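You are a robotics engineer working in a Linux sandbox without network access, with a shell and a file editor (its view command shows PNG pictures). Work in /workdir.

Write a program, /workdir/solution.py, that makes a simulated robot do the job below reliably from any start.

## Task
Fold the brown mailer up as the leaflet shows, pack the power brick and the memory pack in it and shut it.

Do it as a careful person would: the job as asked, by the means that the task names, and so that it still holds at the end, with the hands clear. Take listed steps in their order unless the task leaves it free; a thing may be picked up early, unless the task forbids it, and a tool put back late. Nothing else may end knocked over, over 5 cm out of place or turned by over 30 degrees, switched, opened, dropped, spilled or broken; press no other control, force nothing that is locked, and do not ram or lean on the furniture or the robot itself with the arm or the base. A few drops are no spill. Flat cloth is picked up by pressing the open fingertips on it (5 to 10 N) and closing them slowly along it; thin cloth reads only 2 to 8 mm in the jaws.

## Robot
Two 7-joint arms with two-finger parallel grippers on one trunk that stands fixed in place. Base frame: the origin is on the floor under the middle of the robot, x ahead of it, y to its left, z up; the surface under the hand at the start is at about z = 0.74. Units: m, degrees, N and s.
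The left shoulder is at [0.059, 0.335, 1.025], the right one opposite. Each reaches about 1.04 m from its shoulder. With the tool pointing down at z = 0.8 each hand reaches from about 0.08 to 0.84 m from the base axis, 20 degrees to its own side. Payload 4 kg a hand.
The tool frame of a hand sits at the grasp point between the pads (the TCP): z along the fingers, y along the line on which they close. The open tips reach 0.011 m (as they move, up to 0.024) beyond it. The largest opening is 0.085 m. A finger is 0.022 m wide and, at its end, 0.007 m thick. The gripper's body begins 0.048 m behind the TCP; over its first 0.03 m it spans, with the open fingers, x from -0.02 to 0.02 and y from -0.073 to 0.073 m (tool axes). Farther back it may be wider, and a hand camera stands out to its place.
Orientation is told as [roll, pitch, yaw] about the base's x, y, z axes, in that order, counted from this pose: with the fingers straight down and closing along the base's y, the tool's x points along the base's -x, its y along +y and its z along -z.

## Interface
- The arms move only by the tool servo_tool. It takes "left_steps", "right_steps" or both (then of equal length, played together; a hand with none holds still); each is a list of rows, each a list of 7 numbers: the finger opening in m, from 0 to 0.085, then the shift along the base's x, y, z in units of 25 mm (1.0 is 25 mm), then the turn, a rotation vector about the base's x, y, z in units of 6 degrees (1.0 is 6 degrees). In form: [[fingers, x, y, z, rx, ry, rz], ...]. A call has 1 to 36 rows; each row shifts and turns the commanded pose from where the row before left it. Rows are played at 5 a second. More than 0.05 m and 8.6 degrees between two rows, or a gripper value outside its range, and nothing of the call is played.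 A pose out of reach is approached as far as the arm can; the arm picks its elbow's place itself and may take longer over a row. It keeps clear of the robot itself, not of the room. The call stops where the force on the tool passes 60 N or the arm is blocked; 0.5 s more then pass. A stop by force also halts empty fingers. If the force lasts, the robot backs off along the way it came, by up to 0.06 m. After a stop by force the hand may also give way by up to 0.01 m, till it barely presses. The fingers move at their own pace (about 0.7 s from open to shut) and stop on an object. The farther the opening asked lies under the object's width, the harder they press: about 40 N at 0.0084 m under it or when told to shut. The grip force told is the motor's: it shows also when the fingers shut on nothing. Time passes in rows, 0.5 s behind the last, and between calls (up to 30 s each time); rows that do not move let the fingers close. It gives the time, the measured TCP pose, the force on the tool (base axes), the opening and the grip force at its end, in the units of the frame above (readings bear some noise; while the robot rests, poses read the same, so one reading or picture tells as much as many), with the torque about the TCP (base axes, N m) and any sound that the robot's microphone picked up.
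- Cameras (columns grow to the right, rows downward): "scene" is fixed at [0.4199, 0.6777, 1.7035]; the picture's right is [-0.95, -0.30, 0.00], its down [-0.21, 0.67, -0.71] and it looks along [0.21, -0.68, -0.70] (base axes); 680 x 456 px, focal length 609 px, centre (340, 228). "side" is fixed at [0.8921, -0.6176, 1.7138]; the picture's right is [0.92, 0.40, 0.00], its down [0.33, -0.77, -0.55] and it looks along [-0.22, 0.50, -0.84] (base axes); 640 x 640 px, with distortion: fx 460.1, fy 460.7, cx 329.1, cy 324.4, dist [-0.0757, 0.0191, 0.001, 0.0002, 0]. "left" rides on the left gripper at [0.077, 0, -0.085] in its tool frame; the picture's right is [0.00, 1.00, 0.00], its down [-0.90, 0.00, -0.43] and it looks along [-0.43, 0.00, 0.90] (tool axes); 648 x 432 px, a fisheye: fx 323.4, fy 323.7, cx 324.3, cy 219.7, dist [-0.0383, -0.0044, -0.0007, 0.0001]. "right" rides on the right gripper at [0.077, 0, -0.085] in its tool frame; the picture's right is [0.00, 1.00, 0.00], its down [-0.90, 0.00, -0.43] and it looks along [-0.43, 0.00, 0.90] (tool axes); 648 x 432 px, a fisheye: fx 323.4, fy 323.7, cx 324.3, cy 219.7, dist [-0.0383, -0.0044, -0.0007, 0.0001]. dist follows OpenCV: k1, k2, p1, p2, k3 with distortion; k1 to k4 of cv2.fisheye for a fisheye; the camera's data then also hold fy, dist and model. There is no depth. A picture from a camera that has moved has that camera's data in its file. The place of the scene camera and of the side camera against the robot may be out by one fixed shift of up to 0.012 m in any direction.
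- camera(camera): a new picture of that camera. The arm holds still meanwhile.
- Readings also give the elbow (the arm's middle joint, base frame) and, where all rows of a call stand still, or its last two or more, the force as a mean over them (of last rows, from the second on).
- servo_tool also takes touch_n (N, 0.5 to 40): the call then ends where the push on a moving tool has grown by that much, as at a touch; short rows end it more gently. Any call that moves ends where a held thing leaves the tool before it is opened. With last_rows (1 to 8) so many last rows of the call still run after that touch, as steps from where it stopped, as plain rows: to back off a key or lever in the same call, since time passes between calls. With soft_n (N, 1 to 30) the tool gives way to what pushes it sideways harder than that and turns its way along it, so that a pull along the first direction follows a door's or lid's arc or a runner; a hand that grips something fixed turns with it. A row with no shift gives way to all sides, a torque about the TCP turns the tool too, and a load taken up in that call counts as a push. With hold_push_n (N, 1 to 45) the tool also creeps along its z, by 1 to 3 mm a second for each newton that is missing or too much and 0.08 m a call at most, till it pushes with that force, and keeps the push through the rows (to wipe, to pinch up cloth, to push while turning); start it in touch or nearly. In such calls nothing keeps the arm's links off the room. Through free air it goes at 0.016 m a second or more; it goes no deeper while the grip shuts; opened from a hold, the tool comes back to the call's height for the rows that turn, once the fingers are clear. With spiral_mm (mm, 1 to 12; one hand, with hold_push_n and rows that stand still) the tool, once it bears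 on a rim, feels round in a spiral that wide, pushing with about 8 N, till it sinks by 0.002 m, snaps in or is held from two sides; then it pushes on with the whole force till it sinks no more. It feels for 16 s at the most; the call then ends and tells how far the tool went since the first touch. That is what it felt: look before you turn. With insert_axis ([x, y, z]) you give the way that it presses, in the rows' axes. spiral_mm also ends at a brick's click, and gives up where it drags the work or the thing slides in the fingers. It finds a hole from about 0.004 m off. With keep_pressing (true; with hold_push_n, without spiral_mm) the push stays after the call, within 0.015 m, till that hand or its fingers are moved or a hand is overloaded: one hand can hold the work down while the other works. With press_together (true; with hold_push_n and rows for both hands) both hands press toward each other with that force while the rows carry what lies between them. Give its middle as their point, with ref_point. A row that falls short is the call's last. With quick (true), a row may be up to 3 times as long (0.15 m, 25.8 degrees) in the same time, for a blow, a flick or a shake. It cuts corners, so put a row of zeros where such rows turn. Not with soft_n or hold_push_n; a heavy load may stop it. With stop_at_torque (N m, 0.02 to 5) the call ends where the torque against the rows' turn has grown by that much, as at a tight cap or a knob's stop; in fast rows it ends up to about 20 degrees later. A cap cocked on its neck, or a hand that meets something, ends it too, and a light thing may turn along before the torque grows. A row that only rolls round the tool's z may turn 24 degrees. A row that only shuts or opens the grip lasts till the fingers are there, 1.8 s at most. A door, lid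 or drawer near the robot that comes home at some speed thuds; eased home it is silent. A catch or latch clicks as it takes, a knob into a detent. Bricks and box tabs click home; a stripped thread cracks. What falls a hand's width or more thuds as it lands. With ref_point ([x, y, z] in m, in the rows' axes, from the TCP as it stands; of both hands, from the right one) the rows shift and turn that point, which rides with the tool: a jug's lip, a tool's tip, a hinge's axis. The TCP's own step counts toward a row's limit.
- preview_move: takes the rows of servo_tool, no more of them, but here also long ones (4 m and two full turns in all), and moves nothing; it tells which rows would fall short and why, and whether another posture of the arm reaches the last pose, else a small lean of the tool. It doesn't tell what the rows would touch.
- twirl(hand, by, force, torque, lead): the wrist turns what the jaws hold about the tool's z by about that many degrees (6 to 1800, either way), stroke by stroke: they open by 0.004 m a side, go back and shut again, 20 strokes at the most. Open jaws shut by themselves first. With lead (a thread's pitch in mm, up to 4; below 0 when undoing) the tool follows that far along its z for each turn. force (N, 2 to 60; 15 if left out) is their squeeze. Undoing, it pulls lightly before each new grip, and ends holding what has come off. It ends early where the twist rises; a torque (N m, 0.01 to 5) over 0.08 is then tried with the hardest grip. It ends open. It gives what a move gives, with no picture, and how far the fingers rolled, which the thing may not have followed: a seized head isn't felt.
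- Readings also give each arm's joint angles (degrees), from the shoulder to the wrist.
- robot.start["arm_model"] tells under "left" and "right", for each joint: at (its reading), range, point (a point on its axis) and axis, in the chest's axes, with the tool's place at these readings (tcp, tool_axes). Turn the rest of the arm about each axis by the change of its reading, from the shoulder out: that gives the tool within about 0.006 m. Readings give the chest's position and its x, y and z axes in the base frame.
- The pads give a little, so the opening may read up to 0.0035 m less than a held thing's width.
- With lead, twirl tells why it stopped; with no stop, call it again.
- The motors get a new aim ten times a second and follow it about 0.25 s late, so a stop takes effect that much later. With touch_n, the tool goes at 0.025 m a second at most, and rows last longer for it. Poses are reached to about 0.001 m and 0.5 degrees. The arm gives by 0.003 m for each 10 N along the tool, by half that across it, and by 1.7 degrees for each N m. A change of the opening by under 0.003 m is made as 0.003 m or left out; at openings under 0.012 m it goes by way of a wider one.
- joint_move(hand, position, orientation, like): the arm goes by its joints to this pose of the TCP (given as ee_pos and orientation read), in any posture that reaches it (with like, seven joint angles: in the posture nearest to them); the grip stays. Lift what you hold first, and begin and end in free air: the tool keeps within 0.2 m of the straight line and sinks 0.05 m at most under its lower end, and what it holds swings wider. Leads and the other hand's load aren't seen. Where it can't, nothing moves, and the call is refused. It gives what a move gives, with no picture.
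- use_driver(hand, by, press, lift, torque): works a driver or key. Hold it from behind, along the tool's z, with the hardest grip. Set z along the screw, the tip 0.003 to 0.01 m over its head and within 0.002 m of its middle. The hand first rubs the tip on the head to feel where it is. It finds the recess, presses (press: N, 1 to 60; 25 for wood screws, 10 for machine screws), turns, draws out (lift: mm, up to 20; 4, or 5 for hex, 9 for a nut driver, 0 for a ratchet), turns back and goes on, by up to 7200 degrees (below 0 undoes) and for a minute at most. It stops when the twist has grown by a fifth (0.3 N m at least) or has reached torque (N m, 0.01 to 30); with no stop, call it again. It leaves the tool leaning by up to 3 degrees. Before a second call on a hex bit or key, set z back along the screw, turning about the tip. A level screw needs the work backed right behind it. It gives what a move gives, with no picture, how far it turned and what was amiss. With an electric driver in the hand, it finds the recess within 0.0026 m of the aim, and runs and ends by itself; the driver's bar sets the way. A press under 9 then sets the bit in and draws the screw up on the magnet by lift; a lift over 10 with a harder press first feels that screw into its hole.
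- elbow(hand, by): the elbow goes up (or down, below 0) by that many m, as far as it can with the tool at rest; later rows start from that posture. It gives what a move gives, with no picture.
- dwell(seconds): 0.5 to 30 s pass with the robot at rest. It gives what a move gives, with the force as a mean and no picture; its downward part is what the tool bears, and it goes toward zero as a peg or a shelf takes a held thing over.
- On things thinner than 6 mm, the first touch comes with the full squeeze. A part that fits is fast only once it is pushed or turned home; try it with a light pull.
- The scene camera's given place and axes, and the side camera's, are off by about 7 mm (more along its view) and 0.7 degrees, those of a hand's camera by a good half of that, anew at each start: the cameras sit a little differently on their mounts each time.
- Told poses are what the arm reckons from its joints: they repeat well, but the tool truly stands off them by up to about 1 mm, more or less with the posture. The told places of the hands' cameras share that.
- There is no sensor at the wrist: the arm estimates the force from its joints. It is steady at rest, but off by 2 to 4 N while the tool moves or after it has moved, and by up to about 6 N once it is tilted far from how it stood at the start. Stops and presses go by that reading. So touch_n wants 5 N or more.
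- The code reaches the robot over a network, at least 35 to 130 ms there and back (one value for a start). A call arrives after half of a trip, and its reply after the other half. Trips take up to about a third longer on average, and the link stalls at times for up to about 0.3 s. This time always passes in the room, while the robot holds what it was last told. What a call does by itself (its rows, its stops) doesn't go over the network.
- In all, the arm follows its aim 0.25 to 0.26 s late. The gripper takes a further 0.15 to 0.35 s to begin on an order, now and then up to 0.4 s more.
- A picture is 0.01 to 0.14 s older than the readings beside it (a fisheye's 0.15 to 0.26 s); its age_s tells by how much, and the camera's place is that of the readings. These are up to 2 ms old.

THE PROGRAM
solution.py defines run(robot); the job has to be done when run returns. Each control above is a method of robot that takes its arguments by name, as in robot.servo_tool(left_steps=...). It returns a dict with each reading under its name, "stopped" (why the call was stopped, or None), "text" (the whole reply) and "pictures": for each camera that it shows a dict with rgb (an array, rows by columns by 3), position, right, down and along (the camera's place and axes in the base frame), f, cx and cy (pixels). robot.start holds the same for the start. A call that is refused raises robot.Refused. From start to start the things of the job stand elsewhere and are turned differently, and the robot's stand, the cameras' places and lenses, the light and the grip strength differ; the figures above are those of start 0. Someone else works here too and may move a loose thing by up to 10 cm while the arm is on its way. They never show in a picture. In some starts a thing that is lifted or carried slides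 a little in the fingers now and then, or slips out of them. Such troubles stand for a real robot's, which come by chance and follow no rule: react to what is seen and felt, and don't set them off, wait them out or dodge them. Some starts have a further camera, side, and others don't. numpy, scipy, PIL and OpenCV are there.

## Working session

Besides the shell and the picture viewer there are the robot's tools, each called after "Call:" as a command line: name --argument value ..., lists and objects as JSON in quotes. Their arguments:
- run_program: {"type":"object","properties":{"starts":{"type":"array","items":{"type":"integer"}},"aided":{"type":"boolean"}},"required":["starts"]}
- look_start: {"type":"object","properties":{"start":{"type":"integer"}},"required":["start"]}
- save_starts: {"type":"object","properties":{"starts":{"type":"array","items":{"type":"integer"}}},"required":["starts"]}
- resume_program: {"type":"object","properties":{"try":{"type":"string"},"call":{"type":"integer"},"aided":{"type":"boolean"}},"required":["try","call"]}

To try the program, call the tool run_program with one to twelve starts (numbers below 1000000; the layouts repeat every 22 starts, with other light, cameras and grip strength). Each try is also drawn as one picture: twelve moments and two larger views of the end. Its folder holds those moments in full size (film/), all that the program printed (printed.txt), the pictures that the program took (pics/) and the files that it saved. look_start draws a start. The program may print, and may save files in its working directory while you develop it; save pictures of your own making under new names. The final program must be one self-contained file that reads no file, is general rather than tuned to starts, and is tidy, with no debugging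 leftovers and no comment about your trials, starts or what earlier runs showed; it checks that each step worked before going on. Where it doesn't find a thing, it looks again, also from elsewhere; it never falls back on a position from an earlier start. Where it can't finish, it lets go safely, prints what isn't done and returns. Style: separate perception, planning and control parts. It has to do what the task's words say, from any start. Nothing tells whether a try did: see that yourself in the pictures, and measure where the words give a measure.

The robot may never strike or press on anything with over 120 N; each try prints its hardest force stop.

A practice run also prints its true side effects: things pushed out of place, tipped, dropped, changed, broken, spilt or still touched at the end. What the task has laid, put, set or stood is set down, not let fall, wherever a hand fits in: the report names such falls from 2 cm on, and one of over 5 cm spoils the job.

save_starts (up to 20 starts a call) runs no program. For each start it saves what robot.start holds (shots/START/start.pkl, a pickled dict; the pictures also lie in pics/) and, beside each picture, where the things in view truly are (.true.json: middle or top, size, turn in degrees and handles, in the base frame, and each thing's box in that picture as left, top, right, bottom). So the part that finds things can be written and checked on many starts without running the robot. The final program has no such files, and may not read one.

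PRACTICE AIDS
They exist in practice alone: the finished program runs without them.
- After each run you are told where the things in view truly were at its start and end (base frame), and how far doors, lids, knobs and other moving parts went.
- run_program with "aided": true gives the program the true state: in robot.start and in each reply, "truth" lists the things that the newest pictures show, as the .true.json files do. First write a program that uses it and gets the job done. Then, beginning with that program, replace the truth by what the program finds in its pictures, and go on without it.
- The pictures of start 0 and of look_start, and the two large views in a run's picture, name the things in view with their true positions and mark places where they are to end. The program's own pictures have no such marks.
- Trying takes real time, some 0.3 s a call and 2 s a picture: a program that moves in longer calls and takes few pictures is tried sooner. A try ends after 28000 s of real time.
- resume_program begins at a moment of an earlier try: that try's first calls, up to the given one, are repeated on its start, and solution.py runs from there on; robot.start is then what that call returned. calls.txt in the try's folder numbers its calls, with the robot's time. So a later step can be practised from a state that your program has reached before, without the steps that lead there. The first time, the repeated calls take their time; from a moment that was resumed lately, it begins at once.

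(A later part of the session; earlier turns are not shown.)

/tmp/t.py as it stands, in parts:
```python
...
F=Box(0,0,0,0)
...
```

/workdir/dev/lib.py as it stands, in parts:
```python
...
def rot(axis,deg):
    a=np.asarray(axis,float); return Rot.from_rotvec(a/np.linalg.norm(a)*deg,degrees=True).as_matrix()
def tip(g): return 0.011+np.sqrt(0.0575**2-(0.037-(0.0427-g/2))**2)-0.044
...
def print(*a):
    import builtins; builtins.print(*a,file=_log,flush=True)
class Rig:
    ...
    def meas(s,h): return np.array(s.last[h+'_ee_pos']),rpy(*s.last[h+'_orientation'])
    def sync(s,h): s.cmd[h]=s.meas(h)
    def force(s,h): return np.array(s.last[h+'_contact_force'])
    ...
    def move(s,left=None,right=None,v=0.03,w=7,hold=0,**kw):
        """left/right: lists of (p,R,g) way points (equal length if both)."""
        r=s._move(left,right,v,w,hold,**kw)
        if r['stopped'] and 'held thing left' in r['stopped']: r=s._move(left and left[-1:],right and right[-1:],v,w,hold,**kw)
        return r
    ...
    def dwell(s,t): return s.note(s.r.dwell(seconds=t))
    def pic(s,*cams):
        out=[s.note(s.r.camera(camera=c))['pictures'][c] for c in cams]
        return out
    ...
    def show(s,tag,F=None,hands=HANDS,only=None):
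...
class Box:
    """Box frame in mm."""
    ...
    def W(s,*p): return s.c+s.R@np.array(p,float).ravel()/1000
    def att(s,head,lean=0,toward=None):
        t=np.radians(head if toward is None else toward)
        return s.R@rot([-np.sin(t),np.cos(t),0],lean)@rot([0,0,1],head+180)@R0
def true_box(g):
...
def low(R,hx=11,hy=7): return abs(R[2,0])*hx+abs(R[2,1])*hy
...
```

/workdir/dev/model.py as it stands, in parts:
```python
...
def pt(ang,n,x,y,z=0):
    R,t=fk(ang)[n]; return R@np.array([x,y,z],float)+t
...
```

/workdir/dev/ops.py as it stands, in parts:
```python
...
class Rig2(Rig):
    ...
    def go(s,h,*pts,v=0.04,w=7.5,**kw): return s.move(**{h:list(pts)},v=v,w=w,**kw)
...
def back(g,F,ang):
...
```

```bash
cd /workdir; cat dev/ops.py; echo ------; cat dev/lib.py; echo ------; cat dev/model.py
```

```text
from lib import *
from lib import print
import model as M
OTHER={'left':'right','right':'left'}
def split(R,h):
    u=-R[:,2]; lean=np.degrees(np.arccos(np.clip(u[2],-1,1))); az=np.arctan2(u[1],u[0])
    v=lean*np.array([-np.sin(az),np.cos(az),0.0]); Y=Rot.from_rotvec(v,degrees=True).as_matrix().T@R
    lo=-200 if h=='right' else -160
    return np.r_[v[:2],(np.degrees(np.arctan2(Y[1,0],Y[0,0]))-lo)%360+lo]
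def join(a): return Rot.from_rotvec([a[0],a[1],0],degrees=True).as_matrix()@rot([0,0,1],a[2]+180)@R0
class Rig2(Rig):
    def _move(s,left,right,v,w,hold,**kw):
        paths={h:p for h,p in (('left',left),('right',right)) if p}
        rows={h:[] for h in paths}; cur={h:(*s.cmd[h],s.g[h]) for h in paths}
        for i in range(max(map(len,paths.values()))):
            seg={}
            for h,P in paths.items():
                p,R,g=P[min(i,len(P)-1)]
                seg[h]=(cur[h][0] if p is None else np.array(p,float),cur[h][1] if R is None else R,cur[h][2] if g is None else g)
            A={h:(split(cur[h][1],h),split(seg[h][1],h)) for h in paths}
            n=int(max(max(1,np.ceil(np.linalg.norm(seg[h][0]-cur[h][0])/v-1e-6),np.ceil(np.linalg.norm(A[h][1]-A[h][0])/w-1e-6)) for h in paths))
            for h in paths:
                d=(seg[h][0]-cur[h][0])/n; Rp=cur[h][1]
                for k in range(1,n+1):
                    Rk=join(A[h][0]+(A[h][1]-A[h][0])*k/n)
                    rows[h].append([float(seg[h][2]),*map(float,d/0.025),*map(float,Rot.from_matrix(Rk@Rp.T).as_rotvec(degrees=True)/6)]); Rp=Rk
                cur[h]=seg[h]
        for h in paths: rows[h]+=[[float(cur[h][2]),0,0,0,0,0,0]]*hold
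        N=len(next(iter(rows.values())))
        for a in range(0,N,36):
            r=s.note(s.r.servo_tool(**{h+'_steps':rows[h][a:a+36] for h in rows},**kw))
            short=any('out of reach' in k for k in r)
            if r.get('sound'): print('   sound',r['sound'])
            if short and s.strict: raise RuntimeError('short')
            if r['stopped'] or short: break
        for h in paths:
            s.g[h]=cur[h][2]
            if r['stopped'] or short or 'hold_push_n' in kw or 'soft_n' in kw: s.sync(h)
            else: s.cmd[h]=cur[h][:2]
        return r
    def go(s,h,*pts,v=0.04,w=7.5,**kw): return s.move(**{h:list(pts)},v=v,w=w,**kw)
    def fine(s,h,p,R,g=None):
        for _ in range(2):
            e=s.meas(h)[0]-p; a=np.degrees(np.linalg.norm(Rot.from_matrix(s.meas(h)[1]@R.T).as_rotvec()))
            if np.linalg.norm(e)<0.0007 and a<0.7: break
            s.sync(h); s.move(**{h:[(p,R,g)]},v=0.02,hold=1)
    
SIDE={'right':1,'left':-1}; KEY={1:'R',-1:'L'}
def finger_pts(R,depth=(0,)):
    return np.array([R@np.array([x,y,-d]) for x in(-11,11) for y in(-7,7) for d in depth])
def against(F,R,P,n,depth=(0,)):
    """tip pose such that the finger touches the face through P (outer normal n, box frame)"""
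    k=-(finger_pts(F.R.T@R,depth)@n).min()
    return tipat(F,np.array(P)+n*k,R)
def face(ang,name,x,y):
    Q,t=M.fk(ang)[name]; return Q@np.array([x,y,-1.4])+t,-Q[:,2]
def back(g,F,ang):
    R=F.att(180,55,0); z0=1.5+22*np.sin(np.radians(55))
    g.move(left=[wall_pose(F,'left',ang,tilt=10,lift=2)],right=[tipat(F,(185,200,60),R,(11,0))],v=0.04,hold=1); g.sync('right'); g.show('tilt',F)
    g.go('right',tipat(F,(180,200,z0),R,(11,0)),tipat(F,(127,200,z0),R,(11,0)),v=0.02)
    letgo(g,'left',F,ang); g.show('lowered',F)
    RH=F.att(180,10,180)
    hold(g,'left',F,(10,-10),RH,via=[tipat(F,(10,-10,100),RH)]); g.show('held',F)
    def P(t):
        p,n=face({'back':t},'wingR',133,200); return against(F,R,p,n,(0,22))
    g.go('right',*[P(t) for t in np.linspace(16,92,12)],v=0.02,hold=5); g.show('raised',F); g.pic('side')
    g.go('right',*[P(t) for t in np.linspace(92,36,8)],v=0.025); unhold(g,'left',0.1); g.show('rest',F)
    RH=F.att(0,48,180)
    hold(g,'left',F,(-142,-20),RH,via=[tipat(F,(-142,-20,100),RH)]); g.show('held',F)
    g.go('right',*[P(t) for t in np.linspace(36,141,15)],v=0.02); g.dwell(5); g.show('over',F); g.pic('side')
    g.go('right',*[P(t) for t in np.linspace(141,68,10)],v=0.025); g.go('right',g.back('right',0.06))
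    unhold(g,'left',0.1); g.show('back free',F)
def ear_path(F,s,end,wall):
    name=('bear' if end>0 else 'fear')+KEY[s]; wn='back' if end>0 else 'front'
    def P(a,gap=0,lift=0):
        p,n=face({wn:wall,name:a},name,s*140,end*(61.4+(16 if end>0 else 26)))
        if end>0:
            t=np.clip((a-80)/70,0,1); az=(5-65*t); R=F.att(90+90*s,48-18*t,az if s>0 else 180-az)
        else: R=F.att(90-90*s)
        return against(F,R,p+n*gap+[0,0,lift],n)
    return P
def ears(g,F,h,fw,bw,top=160):
    s=SIDE[h]; o=OTHER[h]; RH=F.att(90+90*s,15,90+90*s)
    hold(g,o,F,(-50*s,-5),RH,via=[tipat(F,(-50*s,-5,110),RH)])
    for end,wall in ((1,bw),(-1,fw)):
        P=ear_path(F,s,end,wall); p,R,_=P(0,18)
        pre=[(p-R[:,2]*0.09+F.R@[0,0,0.03],R,0.0)]
        g.go(h,*pre,(p,R,0.0),hold=1); g.sync(h)
        g.go(h,*[P(a) for a in np.linspace(0,top,17)],v=0.012); g.dwell(4); g.show('ear over',F,[h]); g.pic('side')
        g.go(h,*[P(a) for a in np.linspace(top,80,9)],v=0.015); g.go(h,g.back(h,0.09),g.up(h,0.1) if end<0 else tipat(F,(s*190,-40,110),F.att(90-90*s))); g.show('ear free',F,[h])
    unhold(g,o,0.11)
------
"""Development helpers (experiments only)."""
import numpy as np, pickle, json, os
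from scipy.spatial.transform import Rotation as Rot
R0=np.diag([-1.,1.,-1.])
HANDS=('left','right')
def rpy(r,p,y): return Rot.from_euler('xyz',[r,p,y],degrees=True).as_matrix()@R0
def to_rpy(R): return Rot.from_matrix(R@R0).as_euler('xyz',degrees=True)
def rot(axis,deg):
    a=np.asarray(axis,float); return Rot.from_rotvec(a/np.linalg.norm(a)*deg,degrees=True).as_matrix()
def tip(g): return 0.011+np.sqrt(0.0575**2-(0.037-(0.0427-g/2))**2)-0.044
class Chain:
    def __init__(s,m,chest):
        s.at=np.radians(m['at']); s.rng=np.radians(m['range']); s.pt=np.array(m['point'])+chest; s.ax=np.array(m['axis']); s.ax/=np.linalg.norm(s.ax,axis=1)[:,None]
        s.tcp=np.array(m['tcp'])+chest; s.R=np.array(m['tool_axes']).T
    def fk(s,q,full=False):
        R=np.eye(3); t=np.zeros(3); P=[];A=[]
        for i in range(7):
            a=s.ax[i]; d=q[i]-s.at[i]; K=np.array([[0,-a[2],a[1]],[a[2],0,-a[0]],[-a[1],a[0],0]])
            Ri=np.eye(3)+np.sin(d)*K+(1-np.cos(d))*K@K
            P.append(R@s.pt[i]+t); A.append(R@a)
            t=R@(s.pt[i]-Ri@s.pt[i])+t; R=R@Ri
        p=R@s.tcp+t
        return (p,R@s.R,np.array(P),np.array(A))
    def ik(s,p,R,q0,it=60):
        q=np.array(q0,float)
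        for _ in range(it):
            pp,RR,P,A=s.fk(q)
            e=np.r_[p-pp,0.3*Rot.from_matrix(R@RR.T).as_rotvec()]
            if np.linalg.norm(e)<1e-4: break
            J=np.vstack([np.cross(A,pp-P).T,0.3*A.T])
            w=np.ones(7)
            for _ in range(3):
                dq=w*((J*w).T@np.linalg.solve((J*w)@(J*w).T+1e-4*np.eye(6),e))
                bad=((q+dq>s.rng[:,1])&(dq>0)|(q+dq<s.rng[:,0])&(dq<0))&(w>0.01)
                if not bad.any(): break
                w[bad]=0.0
            q=np.clip(q+dq*min(1,0.3/(np.abs(dq).max()+1e-9)),s.rng[:,0],s.rng[:,1])
        return q,np.linalg.norm(e)
_log=open('log.txt','w') if '/runs/' in os.getcwd() else None
def print(*a):
    import builtins; builtins.print(*a,file=_log,flush=True)
class Rig:
    def __init__(s,robot):
        s.strict=True; s.r=robot; s.last=robot.start; s.n=0
        if 'left_ee_pos' not in s.last: s.last=robot.dwell(seconds=0.5)
        s.cmd={}; s.g={}
        for h in HANDS: s.sync(h); s.g[h]=min(0.085,max(0.0,s.last[h+'_gripper_width']))
        s.truth={}; s.upd(s.last)
    def upd(s,r):
        for t in r.get('truth',[]) or []: s.truth[t['name'].replace('brown mailer ','')]=dict(t,n=s.n)
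    def meas(s,h): return np.array(s.last[h+'_ee_pos']),rpy(*s.last[h+'_orientation'])
    def sync(s,h): s.cmd[h]=s.meas(h)
    def force(s,h): return np.array(s.last[h+'_contact_force'])
    def note(s,r,tag=''):
        s.n+=1; s.upd(r)
        if 'left_ee_pos' in r: s.last=r
        known=('mean force','still pressing','ee_pos','orientation','contact_force','torque','gripper_','joint angles','elbow','chest','t:')
        for l in r['text'].split('\n'):
            if not any(k in l.split(':')[0]+':' for k in known) and 'allow a turn' not in l and l!='taken': print('   !',tag,l[:110] if 'stopped' in l else l[:250])
        return r
    def move(s,left=None,right=None,v=0.03,w=7,hold=0,**kw):
        """left/right: lists of (p,R,g) way points (equal length if both)."""
        r=s._move(left,right,v,w,hold,**kw)
        if r['stopped'] and 'held thing left' in r['stopped']: r=s._move(left and left[-1:],right and right[-1:],v,w,hold,**kw)
        return r
    def _move(s,left,right,v,w,hold,**kw):
        paths={h:p for h,p in (('left',left),('right',right)) if p}
        rows={h:[] for h in paths}; cur={h:(*s.cmd[h],s.g[h]) for h in paths}
        for i in range(max(map(len,paths.values()))):
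            seg={}
            for h,P in paths.items():
                p,R,g=P[min(i,len(P)-1)]
                p=cur[h][0] if p is None else np.array(p,float); R=cur[h][1] if R is None else R; g=cur[h][2] if g is None else g
                seg[h]=(p-cur[h][0],Rot.from_matrix(R@cur[h][1].T).as_rotvec(degrees=True),g); cur[h]=(p,R,g)
            n=int(max(max(1,np.ceil(np.linalg.norm(d)/v-1e-6),np.ceil(np.linalg.norm(a)/w-1e-6)) for d,a,g in seg.values()))
            for h,(d,a,g) in seg.items(): rows[h]+=[[float(g),*map(float,d/n/0.025),*map(float,a/n/6)]]*n
        for h in paths: rows[h]+=[[float(cur[h][2]),0,0,0,0,0,0]]*hold
        N=len(next(iter(rows.values())))
        for a in range(0,N,36):
            r=s.note(s.r.servo_tool(**{h+'_steps':rows[h][a:a+36] for h in rows},**kw))
            short=any('out of reach' in k for k in r)
            if short and s.strict: raise RuntimeError('short')
            if r['stopped'] or short: break
        for h in paths:
            s.g[h]=cur[h][2]
            if r['stopped'] or short or 'hold_push_n' in kw or 'soft_n' in kw: s.sync(h)
            else: s.cmd[h]=cur[h][:2]
        return r
    def jmove(s,h,p,R,like=None):
        kw={} if like is None else {'like':[float(x) for x in like]}
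        r=s.note(s.r.joint_move(hand=h,position=[float(x) for x in p],orientation=[float(x) for x in to_rpy(R)],**kw)); s.cmd[h]=(np.array(p),R); return r
    def dwell(s,t): return s.note(s.r.dwell(seconds=t))
    def pic(s,*cams):
        out=[s.note(s.r.camera(camera=c))['pictures'][c] for c in cams]
        return out
    def angles(s,fresh=4):
        ab=lambda n:''.join(w[0] for w in n.split()).upper() if ' ' in n else n
        return ' '.join(f"{ab(n)}={t['now']:.0f}" for n,t in sorted(s.truth.items()) if 'now' in t and t['n']>s.n-fresh)
    def frame(s):
        m=s.truth['brown mailer']; c=np.array(m['centre'],float); c[2]=0.74
        return c,rot([0,0,1],m['yaw'])
    def show(s,tag,F=None,hands=HANDS,only=None):
        o=f"[{s.n}] {s.last['t']:.0f}s {tag}:"
        J=lambda v,k=1:','.join(f'{x:.{k}f}' for x in v)
        for h in hands:
            p,R=s.meas(h); f=s.force(h)
            if F is not None: p=F[1].T@(p-F[0]); f=F[1].T@f
            o+=f" {h[0].upper()}({J(p*1000)}) f({J(f,0)}) g{s.last[h+'_gripper_width']*1000:.0f}"
        m=s.truth.get('brown mailer')
        ab=lambda n:''.join(w[0] for w in n.split()).upper() if ' ' in n else n
        a=' '.join(f"{ab(n)}={t['now']:.0f}" for n,t in sorted(s.truth.items()) if 'now' in t and t['n']==s.n and abs(t['now'])>1.5)
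        if m and F is not None: o+=f" M({J(F[1].T@(np.array(m['centre'])-F[0])*1000,0)};{m['yaw']:.0f},{m.get('tilt')})"
        print(o,a)

PIV={'right inner wall':(178.3,0),'right wall top':(171.3,0),'right outer wall':(103.3,0),'front wall':(0,-61.4),'back wall':(0,61.4),'left outer wall':(-103.3,0),'brown mailer':(0,0)}
class Box:
    """Box frame in mm."""
    def __init__(s,x,y,yaw,z=0.74): s.c=np.array([x,y,z]); s.yaw=yaw; s.R=rot([0,0,1],yaw)
    def __getitem__(s,i): return (s.c,s.R)[i]
    def W(s,*p): return s.c+s.R@np.array(p,float).ravel()/1000
    def att(s,head,lean=0,toward=None):
        t=np.radians(head if toward is None else toward)
        return s.R@rot([-np.sin(t),np.cos(t),0],lean)@rot([0,0,1],head+180)@R0
def true_box(g):
    m=g.truth['brown mailer']; A=[(0,0)];B=[m['centre'][:2]]
    for n,p in PIV.items():
        t=g.truth.get(n)
        if t and 'pivot' in t and t['n']==m['n'] and abs(p[0])<110: A.append(p);B.append(t['pivot'][:2])
    A=np.array(A)/1000;B=np.array(B); yaw=m['yaw']
    if len(A)>=4:
        a=A-A.mean(0);b=B-B.mean(0); y2=np.degrees(np.arctan2(np.sum(a[:,0]*b[:,1]-a[:,1]*b[:,0]),np.sum(a*b)))
        yaw+=np.clip((y2-yaw+180)%360-180,-0.5,0.5)
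    c=B.mean(0)-rot([0,0,1],yaw)[:2,:2]@A.mean(0)
    return Box(c[0],c[1],yaw)
def exact(g,h,p,R,w=None,tol=0.0007):
    g.move(**{h:[(p,R,w)]},hold=1)
    for _ in range(2):
        e=g.meas(h)[0]-p; a=np.degrees(np.linalg.norm(Rot.from_matrix(g.meas(h)[1]@R.T).as_rotvec()))
        if np.linalg.norm(e)<tol and a<0.7: break
        g.sync(h); g.move(**{h:[(p,R,w)]},hold=1)
T=0.0242
def tp(p,R,off=(0,0)): return p-R@np.array([off[0]/1000,off[1]/1000,T])
def low(R,hx=11,hy=7): return abs(R[2,0])*hx+abs(R[2,1])*hy
def press(g,h,F,xy,R,fz=25,z0=3,want=(0,0),verbose=True):
    """closed tip on the card, sideways force nulled"""
    p=tp(F.W(xy[0],xy[1],z0+low(R)),R)
    exact(g,h,p+[0,0,0.004],R,0.0); f0=g.force(h)
    p=p-[0,0,0.006]; g.move(**{h:[(p,R,None)]},v=0.004,hold=2)
    for i in range(3):
        f=g.force(h)-f0
        d=np.r_[(f[:2]-F.R[:2,:2]@np.array(want))/2.0,-(fz-f[2])/1.8]/1000
        if verbose: print('  press',np.round(F.R.T@f,1),np.round(F.R.T@(g.cmd[h][0]-g.meas(h)[0])*1000,1))
        p=p+d; g.move(**{h:[(p,R,None)]},v=0.004,hold=2)
    f=g.force(h)-f0
    if verbose: print('  press',np.round(F.R.T@f,1),np.round(F.R.T@(g.cmd[h][0]-g.meas(h)[0])*1000,1))
------
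"""Mailer model (mm) and hand boxes for offline checks."""
import numpy as np
from lib import rot, tip
H=1.4
def arc(cx,cy,r,a0,a1,n=5): return [(cx+r*np.cos(a),cy+r*np.sin(a)) for a in np.radians(np.linspace(a0,a1,n))]
def mir(P): return P+[(-x,y) for x,y in P[::-1]]
PAN={'base':(None,None,None,mir([(103.3,-61.4),(103.3,61.4)])),
 'front':('base',(0,-61.4),(-1,0),mir([(0,-119.4),(7,-122.3),(10,-129.4),(100,-129.4),(100,-61.4)])),
 'back':('base',(0,61.4),(1,0),mir([(100,61.4),(100,129.5)])),
 'lid':('back',(0,129.5),(1,0),mir([(92.2,129.5),(92.2,249)])),
 'flap':('lid',(0,249),(1,0),mir([(87,249)]+arc(62,285.5,25,0,90)))}
for s,k in ((1,'R'),(-1,'L')):
    f=lambda P,t=1:[(s*x,t*y) for x,y in P]
    ear=[(100,64.5),(154,64.5),(158.2,70),(158.2,112.5),(133.7,126),(100,128.5)]
    PAN['fear'+k]=('front',(s*100,0),(0,-s),f(ear,-1)); PAN['bear'+k]=('back',(s*100,0),(0,-s),f(ear))
    PAN['wing'+k]=('lid',(s*92.2,0),(0,-s),f([(92.2,131.5),(112,138),(122,144.5),(132,154),(141.7,168),(151,182),(151,220),(92.2,241.5)]))
    PAN['outer'+k]=('base',(s*103.3,0),(0,-s),f([(103.3,-63),(171.3,-63),(171.3,63),(103.3,63)]))
    PAN['top'+k]=('outer'+k,(s*171.3,0),(0,-s),f([(171.3,-59.6),(178.3,-59.6),(178.3,59.6),(171.3,59.6)]))
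    PAN['inner'+k]=('top'+k,(s*178.3,0),(0,-s),f([(178.3,-59.6),(245.3,-56.6),(245.3,56.6),(178.3,59.6)]))
def fk(ang):
    out={}
    for n,(par,pt,ax,_) in PAN.items():
        if par is None: out[n]=(np.eye(3),np.array([0,0,H])); continue
        R,t=out[par]; Q=rot([*ax,0],ang.get(n,0)); p=np.array([*pt,0.])
        out[n]=(R@Q,R@(p-Q@p)+t)
    return out
def pt(ang,n,x,y,z=0):
    R,t=fk(ang)[n]; return R@np.array([x,y,z],float)+t
import cv2
def samples(P,d=5):
    P=np.array(P,np.float32); o=[]
    for a,b in zip(P,np.roll(P,-1,0)): o+=list(np.linspace(a,b,int(np.linalg.norm(b-a)/2.5)+2))
    for x in np.arange(P[:,0].min(),P[:,0].max(),d):
        for y in np.arange(P[:,1].min(),P[:,1].max(),d):
            if cv2.pointPolygonTest(P,(float(x),float(y)),False)>0: o.append((x,y))
    return np.c_[np.array(o),np.zeros(len(o))]
SAM={n:samples(v[3]) for n,v in PAN.items()}
def boxes(g):
    t=tip(g/1000)*1000; h=g/2; B={}
    k=63+11*g/85; zk=-64+24*g/85
    for s in (1,-1):
        Y=lambda a,b:(min(s*a,s*b),max(s*a,s*b))
        B[f'pad{s}']=((-11,11),Y(h,h+7),(t-37,t))
        B[f'dist{s}']=((-13.5,13.5),Y(h,h+15),(t-44,t-28))
        B[f'dist2{s}']=((-13.5,13.5),Y(h,h+32),(t-57,t-44))
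        B[f'link{s}']=((-20,20),Y(h*0.5,(h+32+k)/2),(zk,t-50 if t-50>zk else zk+1))
        B[f'knuck{s}']=((-20,20),Y(0,k),(-80,zk+8))
    B['palm']=((-20,20),(-30,30),(-90,-48))
    B['base']=((-37.5,37.5),(-30,30),(-150,-80));B['base2']=((-22,22),(-42,42),(-150,-80))
    B['wrist']=((-45,45),(-25,25),(-300,-130));B['wrist2']=((-25,25),(-45,45),(-300,-130));B['wrist3']=((-36,36),(-36,36),(-300,-130))
    B['cam']=((62,100),(-21,21),(-112,-80)); B['vis']=((40,78),(-46,46),(-175,-145)); B['bbox']=((-57,-37),(-20,20),(-140,-88))
    return {n:np.array(b,float) for n,b in B.items()}
def sdf(b,P):
    q=np.abs(P-b.mean(1))-(b[:,1]-b[:,0])/2
def hpts(p,R,g):
    o=[]
    for b in boxes(g).values():
        G=np.stack(np.meshgrid(*[np.linspace(a,c,max(2,int((c-a)/12)+1)) for a,c in b]),-1).reshape(-1,3); o.append(G)
    return np.vstack(o)@R.T+p
def clear(p,R,g,ang,skip=(),lim=8):
    """p in mm, box frame. list of (dist,part,panel)"""
    K=fk(ang); out=[]; B=boxes(g)
    for n,(Q,t) in K.items():
        P=(SAM[n]@Q.T+t-p)@R
        best={}
        for k,b in B.items():
            kk=k.rstrip('-1') if k[-1]=='1' else k
            if (kk,n) in skip or (kk,'*') in skip: continue
            best[kk]=min(best.get(kk,1e9),sdf(b,P).min()-H)
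        k=min(best,key=best.get)
        if best[k]<lim: out.append((round(best[k]),k,n))
    for k,b in B.items():
        if k.startswith('pad'): continue
        z=(np.stack(np.meshgrid(*b),-1).reshape(-1,3)@R.T+p)[:,2].min()
        if z<lim: out.append((round(z),k,'table'))
    return sorted(out)
def handhand(a,b):
    P=(hpts(*a)-b[0])@b[1]; return round(min(sdf(x,P).min() for x in boxes(b[2]).values()))
```

```bash
cd /workdir; cat solution.py; echo -----; cat /tmp/t.py; echo ----; cat dev/cam.py dev/mont.py dev/last.sh; ls runs; ls runs/022_start0; cat runs/020_start0/solution.py; cat runs/022_start0/solution.py
```

```text
import sys; sys.path.insert(0,'/workdir/dev')
from ops import *
from lib import print
def run(robot):
    g=Rig2(robot); g.g['right']=0.0; F=Box(0.645,0.0,0); ang=78
    back(g,F,ang)
-----
import sys; sys.path.insert(0,'/workdir/dev')
from ops import *; from builtins import print
F=Box(0,0,0,0)
def chk(w,ang,skip=(),lim=8): return M.clear(w[0]*1000,w[1],w[2]*1000,ang,skip,lim)
R=F.att(180,55,0)
for t in (16,40,70,92,120,136):
    p,n=face({'back':t},'wingR',133,200); print(t,chk(against(F,R,p,n,(0,22)),{'back':t,'front':78}))
for end in (1,-1):
    P=ear_path(F,1,end,78)
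    for a in (0,30,60,90,120,140,160):
        ang={'front':78,'back':78,'bearR':a if end>0 else 90,'fearR':a if end<0 else 0}
        RH=F.att(180,15,180); hp=tipat(F,(-50,-5,5),RH); w=P(a)
        print(end,a,chk(w,ang),M.handhand((w[0]*1000,w[1],0),(hp[0]*1000,RH,0)))
----
import numpy as np, cv2, json, pickle
from PIL import Image
def load(path):
    d=json.load(open(path.replace('.png','.json')))
    for k in ('position','right','down','along'): d[k]=np.array(d[k],float)
    d['rgb']=np.array(Image.open(path).convert('RGB'))
    return d
def project(c,P):
    P=np.asarray(P,float); sh=P.shape[:-1]; P=P.reshape(-1,3)-c['position']
    x=P@c['right']; y=P@c['down']; z=P@c['along']
    f=c['f']; fy=c.get('fy',f); m=c.get('model')
    if m=='fisheye':
        r=np.hypot(x,y); th=np.arctan2(r,z); k=c['dist']
        td=th*(1+k[0]*th**2+k[1]*th**4+k[2]*th**6+k[3]*th**8)
        s=td/np.maximum(r,1e-9); u=x*s; v=y*s
    else:
        z=np.maximum(z,1e-6); u=x/z; v=y/z
        if m is not None:
            k1,k2,p1,p2,k3=c['dist']; r2=u*u+v*v; g=1+k1*r2+k2*r2**2+k3*r2**3
            u,v=u*g+2*p1*u*v+p2*(r2+2*u*u), v*g+p1*(r2+2*v*v)+2*p2*u*v
    return np.stack([c['cx']+f*u,c['cy']+fy*v],-1).reshape(*sh,2)
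def rectify(c,origin,eu,ev,nu,nv):
    U,V=np.meshgrid(np.arange(nu),np.arange(nv))
    P=np.asarray(origin)+U[...,None]*np.asarray(eu)+V[...,None]*np.asarray(ev)
    uv=project(c,P).astype(np.float32)
    return cv2.remap(c['rgb'],uv[...,0],uv[...,1],cv2.INTER_CUBIC)
import sys,glob,re
from PIL import Image
# mont.py [run] N : montage of the last N pictures
runs=sorted(glob.glob('/workdir/runs/*'),key=lambda p:int(p.split('/')[-1].split('_')[0]))
a=sys.argv[1:]
d=runs[-1]
if a and a[0].startswith('r'): d=glob.glob('/workdir/runs/%03d_*'%int(a[0][1:]))[0]; a=a[1:]
fs=sorted(glob.glob(d+'/pics/*.png'),key=lambda p:int(p.split('/')[-1].split('_')[0]))
sel=fs[-int(a[0]):] if len(a)==1 else [fs[int(i)] for i in a]
print([f.split('/')[-1] for f in sel])
if not sel: sys.exit()
n=len(sel); c=1 if n==1 else 2 if n<=4 else 3; r=(n+c-1)//c
M=Image.new('RGB',(c*648,r*440))
for i,f in enumerate(sel):
    im=Image.open(f)
    if 'side' in f or 'scene' in f:
        sys.path.insert(0,'/workdir/dev'); import cam,numpy as np,os
        cc=cam.load(f); P=[float(x) for x in os.environ.get('AT','0.6,-0.11,0.8').split(',')]
        u,v=cam.project(cc,P); k=cc['f']/np.linalg.norm(cc['position']-P)*0.3
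        im=im.crop((int(u-k),int(v-k*0.68),int(u+k),int(v+k*0.68))).resize((648,440),Image.BICUBIC)
    M.paste(im,((i%c)*648,(i//c)*440))
M.save('/workdir/view/a.png')
#!/bin/bash
d=$(ls -d /workdir/runs/* | sort -V | tail -1); echo $d $(date +%H:%M); cat $d/log.txt | cut -c1-260 | tail -${1:-80}
003_start0
004_start0
005_start0
006_start0
007_start0
008_start0
009_start0
010_start0
011_start0
012_start0
013_start0
014_start0
015_start0
016_start0
017_start0
018_start0
019_start0
020_start0
021_start0
022_start0
calls.txt
film
film.png
log.txt
pics
printed.txt
solution.py
import sys; sys.path.insert(0,'/workdir/dev')
from ops import *
from lib import print
def run(robot):
    g=Rig2(robot); F=true_box(g)
    # brick aside
    b=g.truth['power brick']; c=np.array(b['centre']); I=Box(0,0,0); R=I.att(b['yaw']-180); R2=I.att(0)
    g.go('left',(c+[0,0,0.1],R,0.075),(c+[0,0,0.008],R,0.075)); g.go('left',(None,None,0.0),hold=4)
    d=np.array([0.76,0.47,c[2]])
    g.go('left',g.up('left',0.01),(d+[0,0,0.018],R2,None),(d+[0,0,0.008],R2,None),v=0.02); g.go('left',(None,None,0.075),hold=3); g.go('left',g.up('left',0.12))
    cage(g,F,Box(0.556,0.0,-90)); F=true_box(g); print(F.c,F.yaw)
    front(g,F); F=true_box(g); ang=g.truth['front wall']['now']
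    g.go('left',(np.array([0.55,0.35,0.95]),I.att(0),None))
    take(g,'right',F,ang); G=Box(0.645,0.0,0); carry(g,'right',F,G,ang); g.show('carried',G)
    back(g,G,ang)
import sys; sys.path.insert(0,'/workdir/dev')
from ops import *
from lib import print
def run(robot):
    g=Rig2(robot); g.g['right']=0.0; F=Box(0.645,0.0,0); ang=78
    back(g,F,ang)
```

```bash
cd /workdir; python - <<'EOF'
s=open('dev/ops.py').read()
add='''    def back(s,h,d,g=None): p,R=s.cmd[h]; return (p-R[:,2]*d,R,g)
    def up(s,h,d,g=None): p,R=s.cmd[h]; return (p+[0,0,d],R,g)
def tipat(F,P,R,off=(0,0),g=0.0): return (F.W(*P)-R@np.array([off[0]/1000,off[1]/1000,tip(g)]),R,g)
def hold(g,h,F,xy,R,fz=25,via=()):
    p=tipat(F,(*xy,3+low(R)),R)[0]; g.go(h,*via,(p+[0,0,0.012],R,0.0),hold=1); g.sync(h); f0=g.force(h)
    p=p-[0,0,0.008]; g.go(h,(p,R,None),v=0.006,hold=2)
    for i in range(2): f=g.force(h)-f0; p=p+np.r_[f[:2]/2.0,-(fz-f[2])/1.6]/1000; g.go(h,(p,R,None),v=0.005,hold=2)
def unhold(g,h,d=0.03): p,R=g.meas(h); g.go(h,(p+[0,0,0.003],R,None),(p+[0,0,d],R,None),v=0.01)
def between(F,G,t): return Box(*(F.c[:2]+(G.c[:2]-F.c[:2])*t),F.yaw+(G.yaw-F.yaw)*t)
def cage(g,F,G,Z=-1.2):
    def at(F,c,z): return dict(left=tipat(F,(-169.2-c,-70-c,z),F.att(180)),right=tipat(F,(169.2+c,70+c,z),F.att(0)))
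    def mv(*P,**kw): g.move(left=[p['left'] for p in P],right=[p['right'] for p in P],**kw)
    mv(at(F,8,120),at(F,8,6),v=0.04,hold=1); g.sync('left'); g.sync('right')
    mv(at(F,8,Z),at(F,1.2,Z),v=0.005)
    mv(*[at(between(F,G,t),1.2,Z) for t in np.linspace(0,1,7)[1:]],v=0.012,w=3,hold=1)
    mv(at(G,6,Z),at(G,6,80),v=0.02)
def front(g,F):
    R=F.att(90,45,270); X=25; RH=F.att(180)
    hold(g,'left',F,(-20,25),RH,via=[tipat(F,(-20,25,80),RH)])
    g.go('right',*[tipat(F,P,R,(11,0)) for P in ((X,-140,60),(X,-138,20),(X,-136,-24))],hold=1); g.sync('right')
    P=lambda t: tipat(F,M.pt({'front':t},'front',X,-111.4,-1.4),R,(11,0))
    g.go('right',*[P(t) for t in np.linspace(-25,139,22)],v=0.01); g.dwell(5)
    g.go('right',*[P(t) for t in np.linspace(139,62,9)],v=0.015); g.go('right',g.up('right',0.06)); unhold(g,'left',0.1)
def wall_pose(F,h,ang,r=42,tilt=0,lift=0,w=0.0):
    Q=F.R@rot([0,1,0],-tilt)@F.R.T; c=F.W(-245*np.sign(tilt),0,0)
    R=F.att(0 if h=='right' else 180,90-ang,270); p=F.W(*M.pt({'front':ang},'front',0,-61.4-r)); return (c+Q@(p-c)+[0,0,lift/1000],Q@R,w)
def take(g,h,F,ang):
    g.go(h,wall_pose(F,h,ang,r=125,w=.045),hold=1); g.sync(h); g.go(h,wall_pose(F,h,ang,w=.045),v=0.02); g.go(h,(None,None,0.0),hold=3)
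def carry(g,h,F,G,ang):
    g.go(h,*[wall_pose(between(F,G,t),h,ang,lift=1.5) for t in np.linspace(0,1,7)],v=0.02,w=5,hold=1)
def letgo(g,h,F,ang):
    g.go(h,wall_pose(F,h,ang),v=0.01,w=3); g.go(h,(None,None,0.045),hold=3); g.go(h,wall_pose(F,h,ang,r=125,w=.045))
'''
i=s.index("    \nSIDE=")
s=s[:i]+add+s[i+5:]
open('dev/ops.py','w').write(s)
EOF
cp dev/ops.py dev/ops_bak1.py; python /tmp/t.py; cat runs/020_start0/calls.txt | cut -c1-150 | head -40
```

```text
16 [(-3, 'dist', 'wingR')]
40 [(-3, 'dist', 'wingR')]
70 [(-2, 'dist', 'wingR')]
92 [(0, 'pad', 'wingR')]
120 [(1, 'pad', 'wingR')]
136 [(2, 'pad', 'wingR')]
1 0 [(-5, 'dist', 'bearR'), (-1, 'cam', 'wingR'), (6, 'pad', 'outerR')] 182
1 30 [(1, 'pad', 'bearR'), (7, 'cam', 'wingR'), (8, 'pad', 'outerR')] 180
1 60 [(1, 'pad', 'bearR')] 166
1 90 [(0, 'pad', 'bearR')] 142
1 120 [(1, 'pad', 'bearR')] 85
1 140 [(0, 'pad', 'bearR')] 44
1 160 [(1, 'pad', 'bearR')] 18
-1 0 [(-5, 'pad', 'fearR')] 111
-1 30 [(-7, 'dist', 'fearR')] 110
-1 60 [(-6, 'dist', 'fearR')] 101
-1 90 [(-2, 'dist', 'fearR')] 82
-1 120 [(-2, 'dist', 'fearR')] 62
-1 140 [(-2, 'dist', 'fearR')] 48
-1 160 [(-2, 'dist', 'fearR'), (7, 'dist2', 'front')] 36
1 6.8 s servo_tool
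2 9.0 s servo_tool
3 12.8 s servo_tool
4 15.5 s servo_tool
5 16.7 s servo_tool
6 20.5 s servo_tool
7 22.1 s servo_tool
8 23.1 s servo_tool
9 24.3 s servo_tool
10 27.5 s servo_tool
11 28.5 s servo_tool
12 29.9 s servo_tool
13 35.2 s servo_tool
14 36.2 s servo_tool
15 38.0 s servo_tool
16 39.4 s servo_tool
17 40.6 s servo_tool
18 42.2 s servo_tool
19 47.6 s servo_tool
20 53.2 s dwell
21 55.5 s servo_tool
22 56.7 s servo_tool
23 60.1 s servo_tool
24 63.1 s servo_tool
25 66.6 s servo_tool
26 68.0 s servo_tool
27 70.2 s servo_tool
28 74.8 s servo_tool
29 78.8 s servo_tool
30 78.9 s camera
31 80.5 s servo_tool
32 82.5 s servo_tool
33 84.5 s servo_tool
34 85.7 s servo_tool
35 89.1 s servo_tool
36 90.9 s servo_tool
37 92.3 s servo_tool
38 93.5 s servo_tool
39 99.0 s servo_tool
40 99.1 s camera
```

View /workdir/start0/pics/000_side.png

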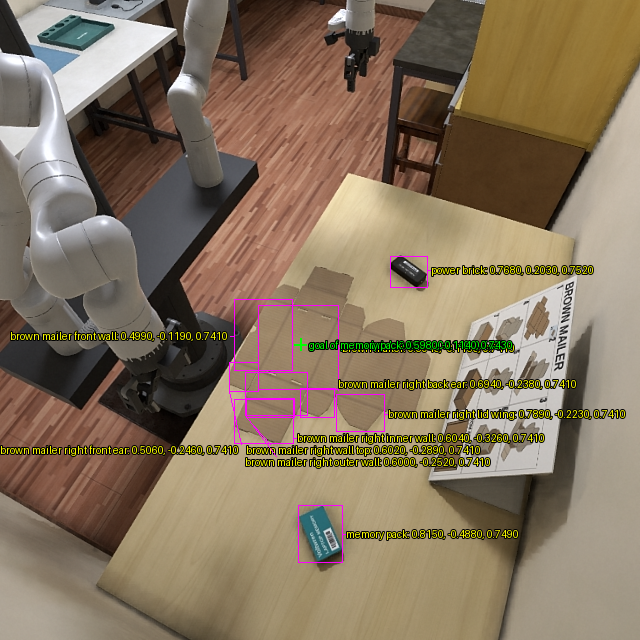

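```bash
cd /workdir; sed -i 's/(16 if end>0 else 26)/(16 if end>0 else 42)/' dev/ops.py; cat > solution.py <<'EOF'
import sys; sys.path.insert(0,'/workdir/dev')
from ops import *
from lib import print
def run(robot):
    g=Rig2(robot); g.pic('side'); F=true_box(g); ang=g.truth['front wall']['now']; print(F.c,F.yaw,ang); I=Box(0,0,0)
    g.go('right',(np.array([0.55,-0.3,0.95]),I.att(0),0.0))
    take(g,'left',F,ang); G=Box(0.545,0.04,-90); carry(g,'left',F,G,ang); g.show('carried',G)
    back(g,G,ang)
EOF
```

```text
(no output)
```

Call:
resume_program --try "020_start0" --call 23 --aided true

```text
start 0: the program ran to its end; ended at 125 s after 29 calls; force stops 0; side effects: none; picture: runs/023_start0/film.png
truly, at the start (base frame, m): brown mailer middle [0.594, -0.115, 0.741], turned -87.0 degrees; power brick middle [0.768, 0.203, 0.752], turned 158.0 degrees; brown mailer inside top [0.598, -0.114, 0.743], turned -87.0 degrees; memory pack middle [0.815, -0.488, 0.749], turned 138.0 degrees; brown mailer right inner wall middle [0.604, -0.326, 0.741], turned to 0.0 degrees (shut 90.0, open 0.0); brown mailer right wall top middle [0.602, -0.289, 0.741], turned to 0.0 degrees (shut 90.0, open 0.0); brown mailer right front ear middle [0.506, -0.246, 0.741], turned to -0.0 degrees (shut 90.0, open 0.0); brown mailer right outer wall middle [0.6, -0.252, 0.741], turned to 0.0 degrees (shut 90.0, open 0.0); brown mailer right back ear middle [0.694, -0.238, 0.741], turned to 0.0 degrees (shut 90.0, open 0.0); brown mailer front wall middle [0.499, -0.119, 0.741], turned to 0.0 degrees (shut 90.0, open 0.0); brown mailer right lid wing middle [0.789, -0.223, 0.741], turned to 0.0 degrees (shut 90.0, open 0.0)
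truly, at the end (base frame, m): brown mailer middle [0.544, 0.043, 0.744], turned -89.0 degrees; power brick middle [0.761, 0.471, 0.752], turned -180.0 degrees; brown mailer inside top [0.548, 0.043, 0.745], turned -89.0 degrees; memory pack middle [0.815, -0.488, 0.749], turned 138.0 degrees; brown mailer left front ear middle [0.474, 0.169, 0.778], turned to -0.6 degrees (shut 90.0, open 0.0); brown mailer left wall top middle [0.541, 0.218, 0.744], turned to 1.1 degrees (shut 90.0, open 0.0); brown mailer left outer wall middle [0.541, 0.181, 0.744], turned to -0.0 degrees (shut 90.0, open 0.0); brown mailer left inner wall middle [0.54, 0.255, 0.745], turned to 0.9 degrees (shut 90.0, open 0.0); brown mailer left back ear middle [0.636, 0.172, 0.742], turned to 0.3 degrees (shut 90.0, open 0.0); brown mailer front wall middle [0.477, 0.042, 0.78], turned to 77.5 degrees (shut 90.0, open 0.0); brown mailer right back ear middle [0.641, -0.083, 0.742], turned to 0.0 degrees (shut 90.0, open 0.0); brown mailer right lid wing middle [0.736, -0.069, 0.75], turned to 18.1 degrees (shut 90.0, open 0.0); brown mailer right inner wall middle [0.548, -0.168, 0.744], turned to 0.0 degrees (shut 90.0, open 0.0); brown mailer right wall top middle [0.547, -0.132, 0.744], turned to 0.2 degrees (shut 90.0, open 0.0); brown mailer right outer wall middle [0.547, -0.094, 0.744], turned to 0.0 degrees (shut 90.0, open 0.0); brown mailer back wall middle [0.64, 0.045, 0.742], turned to 2.3 degrees (shut 90.0, open 0.0)
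truly, parts that move: brown mailer right inner wall turns from 90 (shut) to 0 (open) degrees: 0 at the start, 0 to 0 on the way, 0 at the end; brown mailer right wall top turns from 90 (shut) to 0 (open) degrees: 0 at the start, 0 to 0.2 on the way, 0.2 at the end; brown mailer right front ear turns from 90 (shut) to 0 (open) degrees: -0 at the start, -0.6 to -0 on the way, -0.6 at the end; brown mailer right outer wall turns from 90 (shut) to 0 (open) degrees: 0 at the start, 0 to 0 on the way, 0 at the end; brown mailer right back ear turns from 90 (shut) to 0 (open) degrees: 0 at the start, 0 to 0 on the way, 0 at the end; brown mailer front wall turns from 90 (shut) to 0 (open) degrees: 0 at the start, 0 to 134.5 on the way, 77.5 at the end; brown mailer right lid wing turns from 90 (shut) to 0 (open) degrees: 0 at the start, 0 to 18.1 on the way, 18.1 at the end; brown mailer left lid wing turns from 90 (shut) to 0 (open) degrees: 0 at the start, 0 to 1 on the way, 1 at the end
```

```bash
cd /workdir; dev/last.sh; AT=0.6,0.04,0.8 python dev/mont.py 3
```

```text
/workdir/runs/023_start0 01:23
[ 0.5694 -0.0108  0.74  ] -90.85674024550315 77.8
[6] 71s carried: L(0.7,-70.4,44.0) f(3,0,-1) g3 R(340.4,5.1,210.4) f(-2,0,0) g0 M(0,0,2;-90,1) FW=77
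[7] 75s tilt: L(-10.6,-70.1,85.6) f(1,-0,-0) g3 R(210.6,200.3,64.2) f(-2,-0,1) g0 M(-4,0,40;-90,11) FW=73 LOW=2
[11] 81s lowered: L(-0.0,-88.3,122.5) f(2,-0,0) g45 R(153.3,199.9,24.9) f(-0,-1,1) g0 M(-2,-1,9;-89,5) FW=78 RLW=3
[15] 88s held: L(6.6,-9.8,27.8) f(0,-2,25) g0 R(153.3,199.7,24.9) f(1,-1,0) g0 M(-3,-1,1;-89,0) BW=7 FW=78 lid=3 RLW=11
[16] 92s raised: L(6.6,-9.7,27.8) f(0,-2,25) g0 R(152.6,64.8,154.3) f(-2,0,2) g0 M(-3,-1,1;-89,0) BW=2 FW=78 RLW=18
[19] 97s rest: L(7.0,-10.0,127.5) f(-1,-1,-0) g0 R(152.5,186.6,78.8) f(-1,-1,1) g0 M(-3,-1,4;-89,2) BW=2 FW=78 RLW=18
[23] 108s held: L(-159.9,-19.7,26.0) f(1,1,24) g0 R(152.9,186.4,78.9) f(-1,-1,1) g0 M(-3,-1,1;-89,0) BW=2 FW=78 RLW=18
[25] 118s over: L(-159.9,-19.8,26.0) f(1,1,24) g0 R(152.7,-38.1,113.2) f(-0,1,2) g0 M(-3,-1,1;-89,0) BW=2 FW=78
[29] 125s back free: L(-160.5,-19.7,126.2) f(-0,0,-0) g0 R(201.7,128.5,172.7) f(-2,-0,-0) g0 M(-3,-1,4;-89,2) BW=2 FW=78 RLW=18
['034_side.png', '055_side.png', '067_side.png']
```

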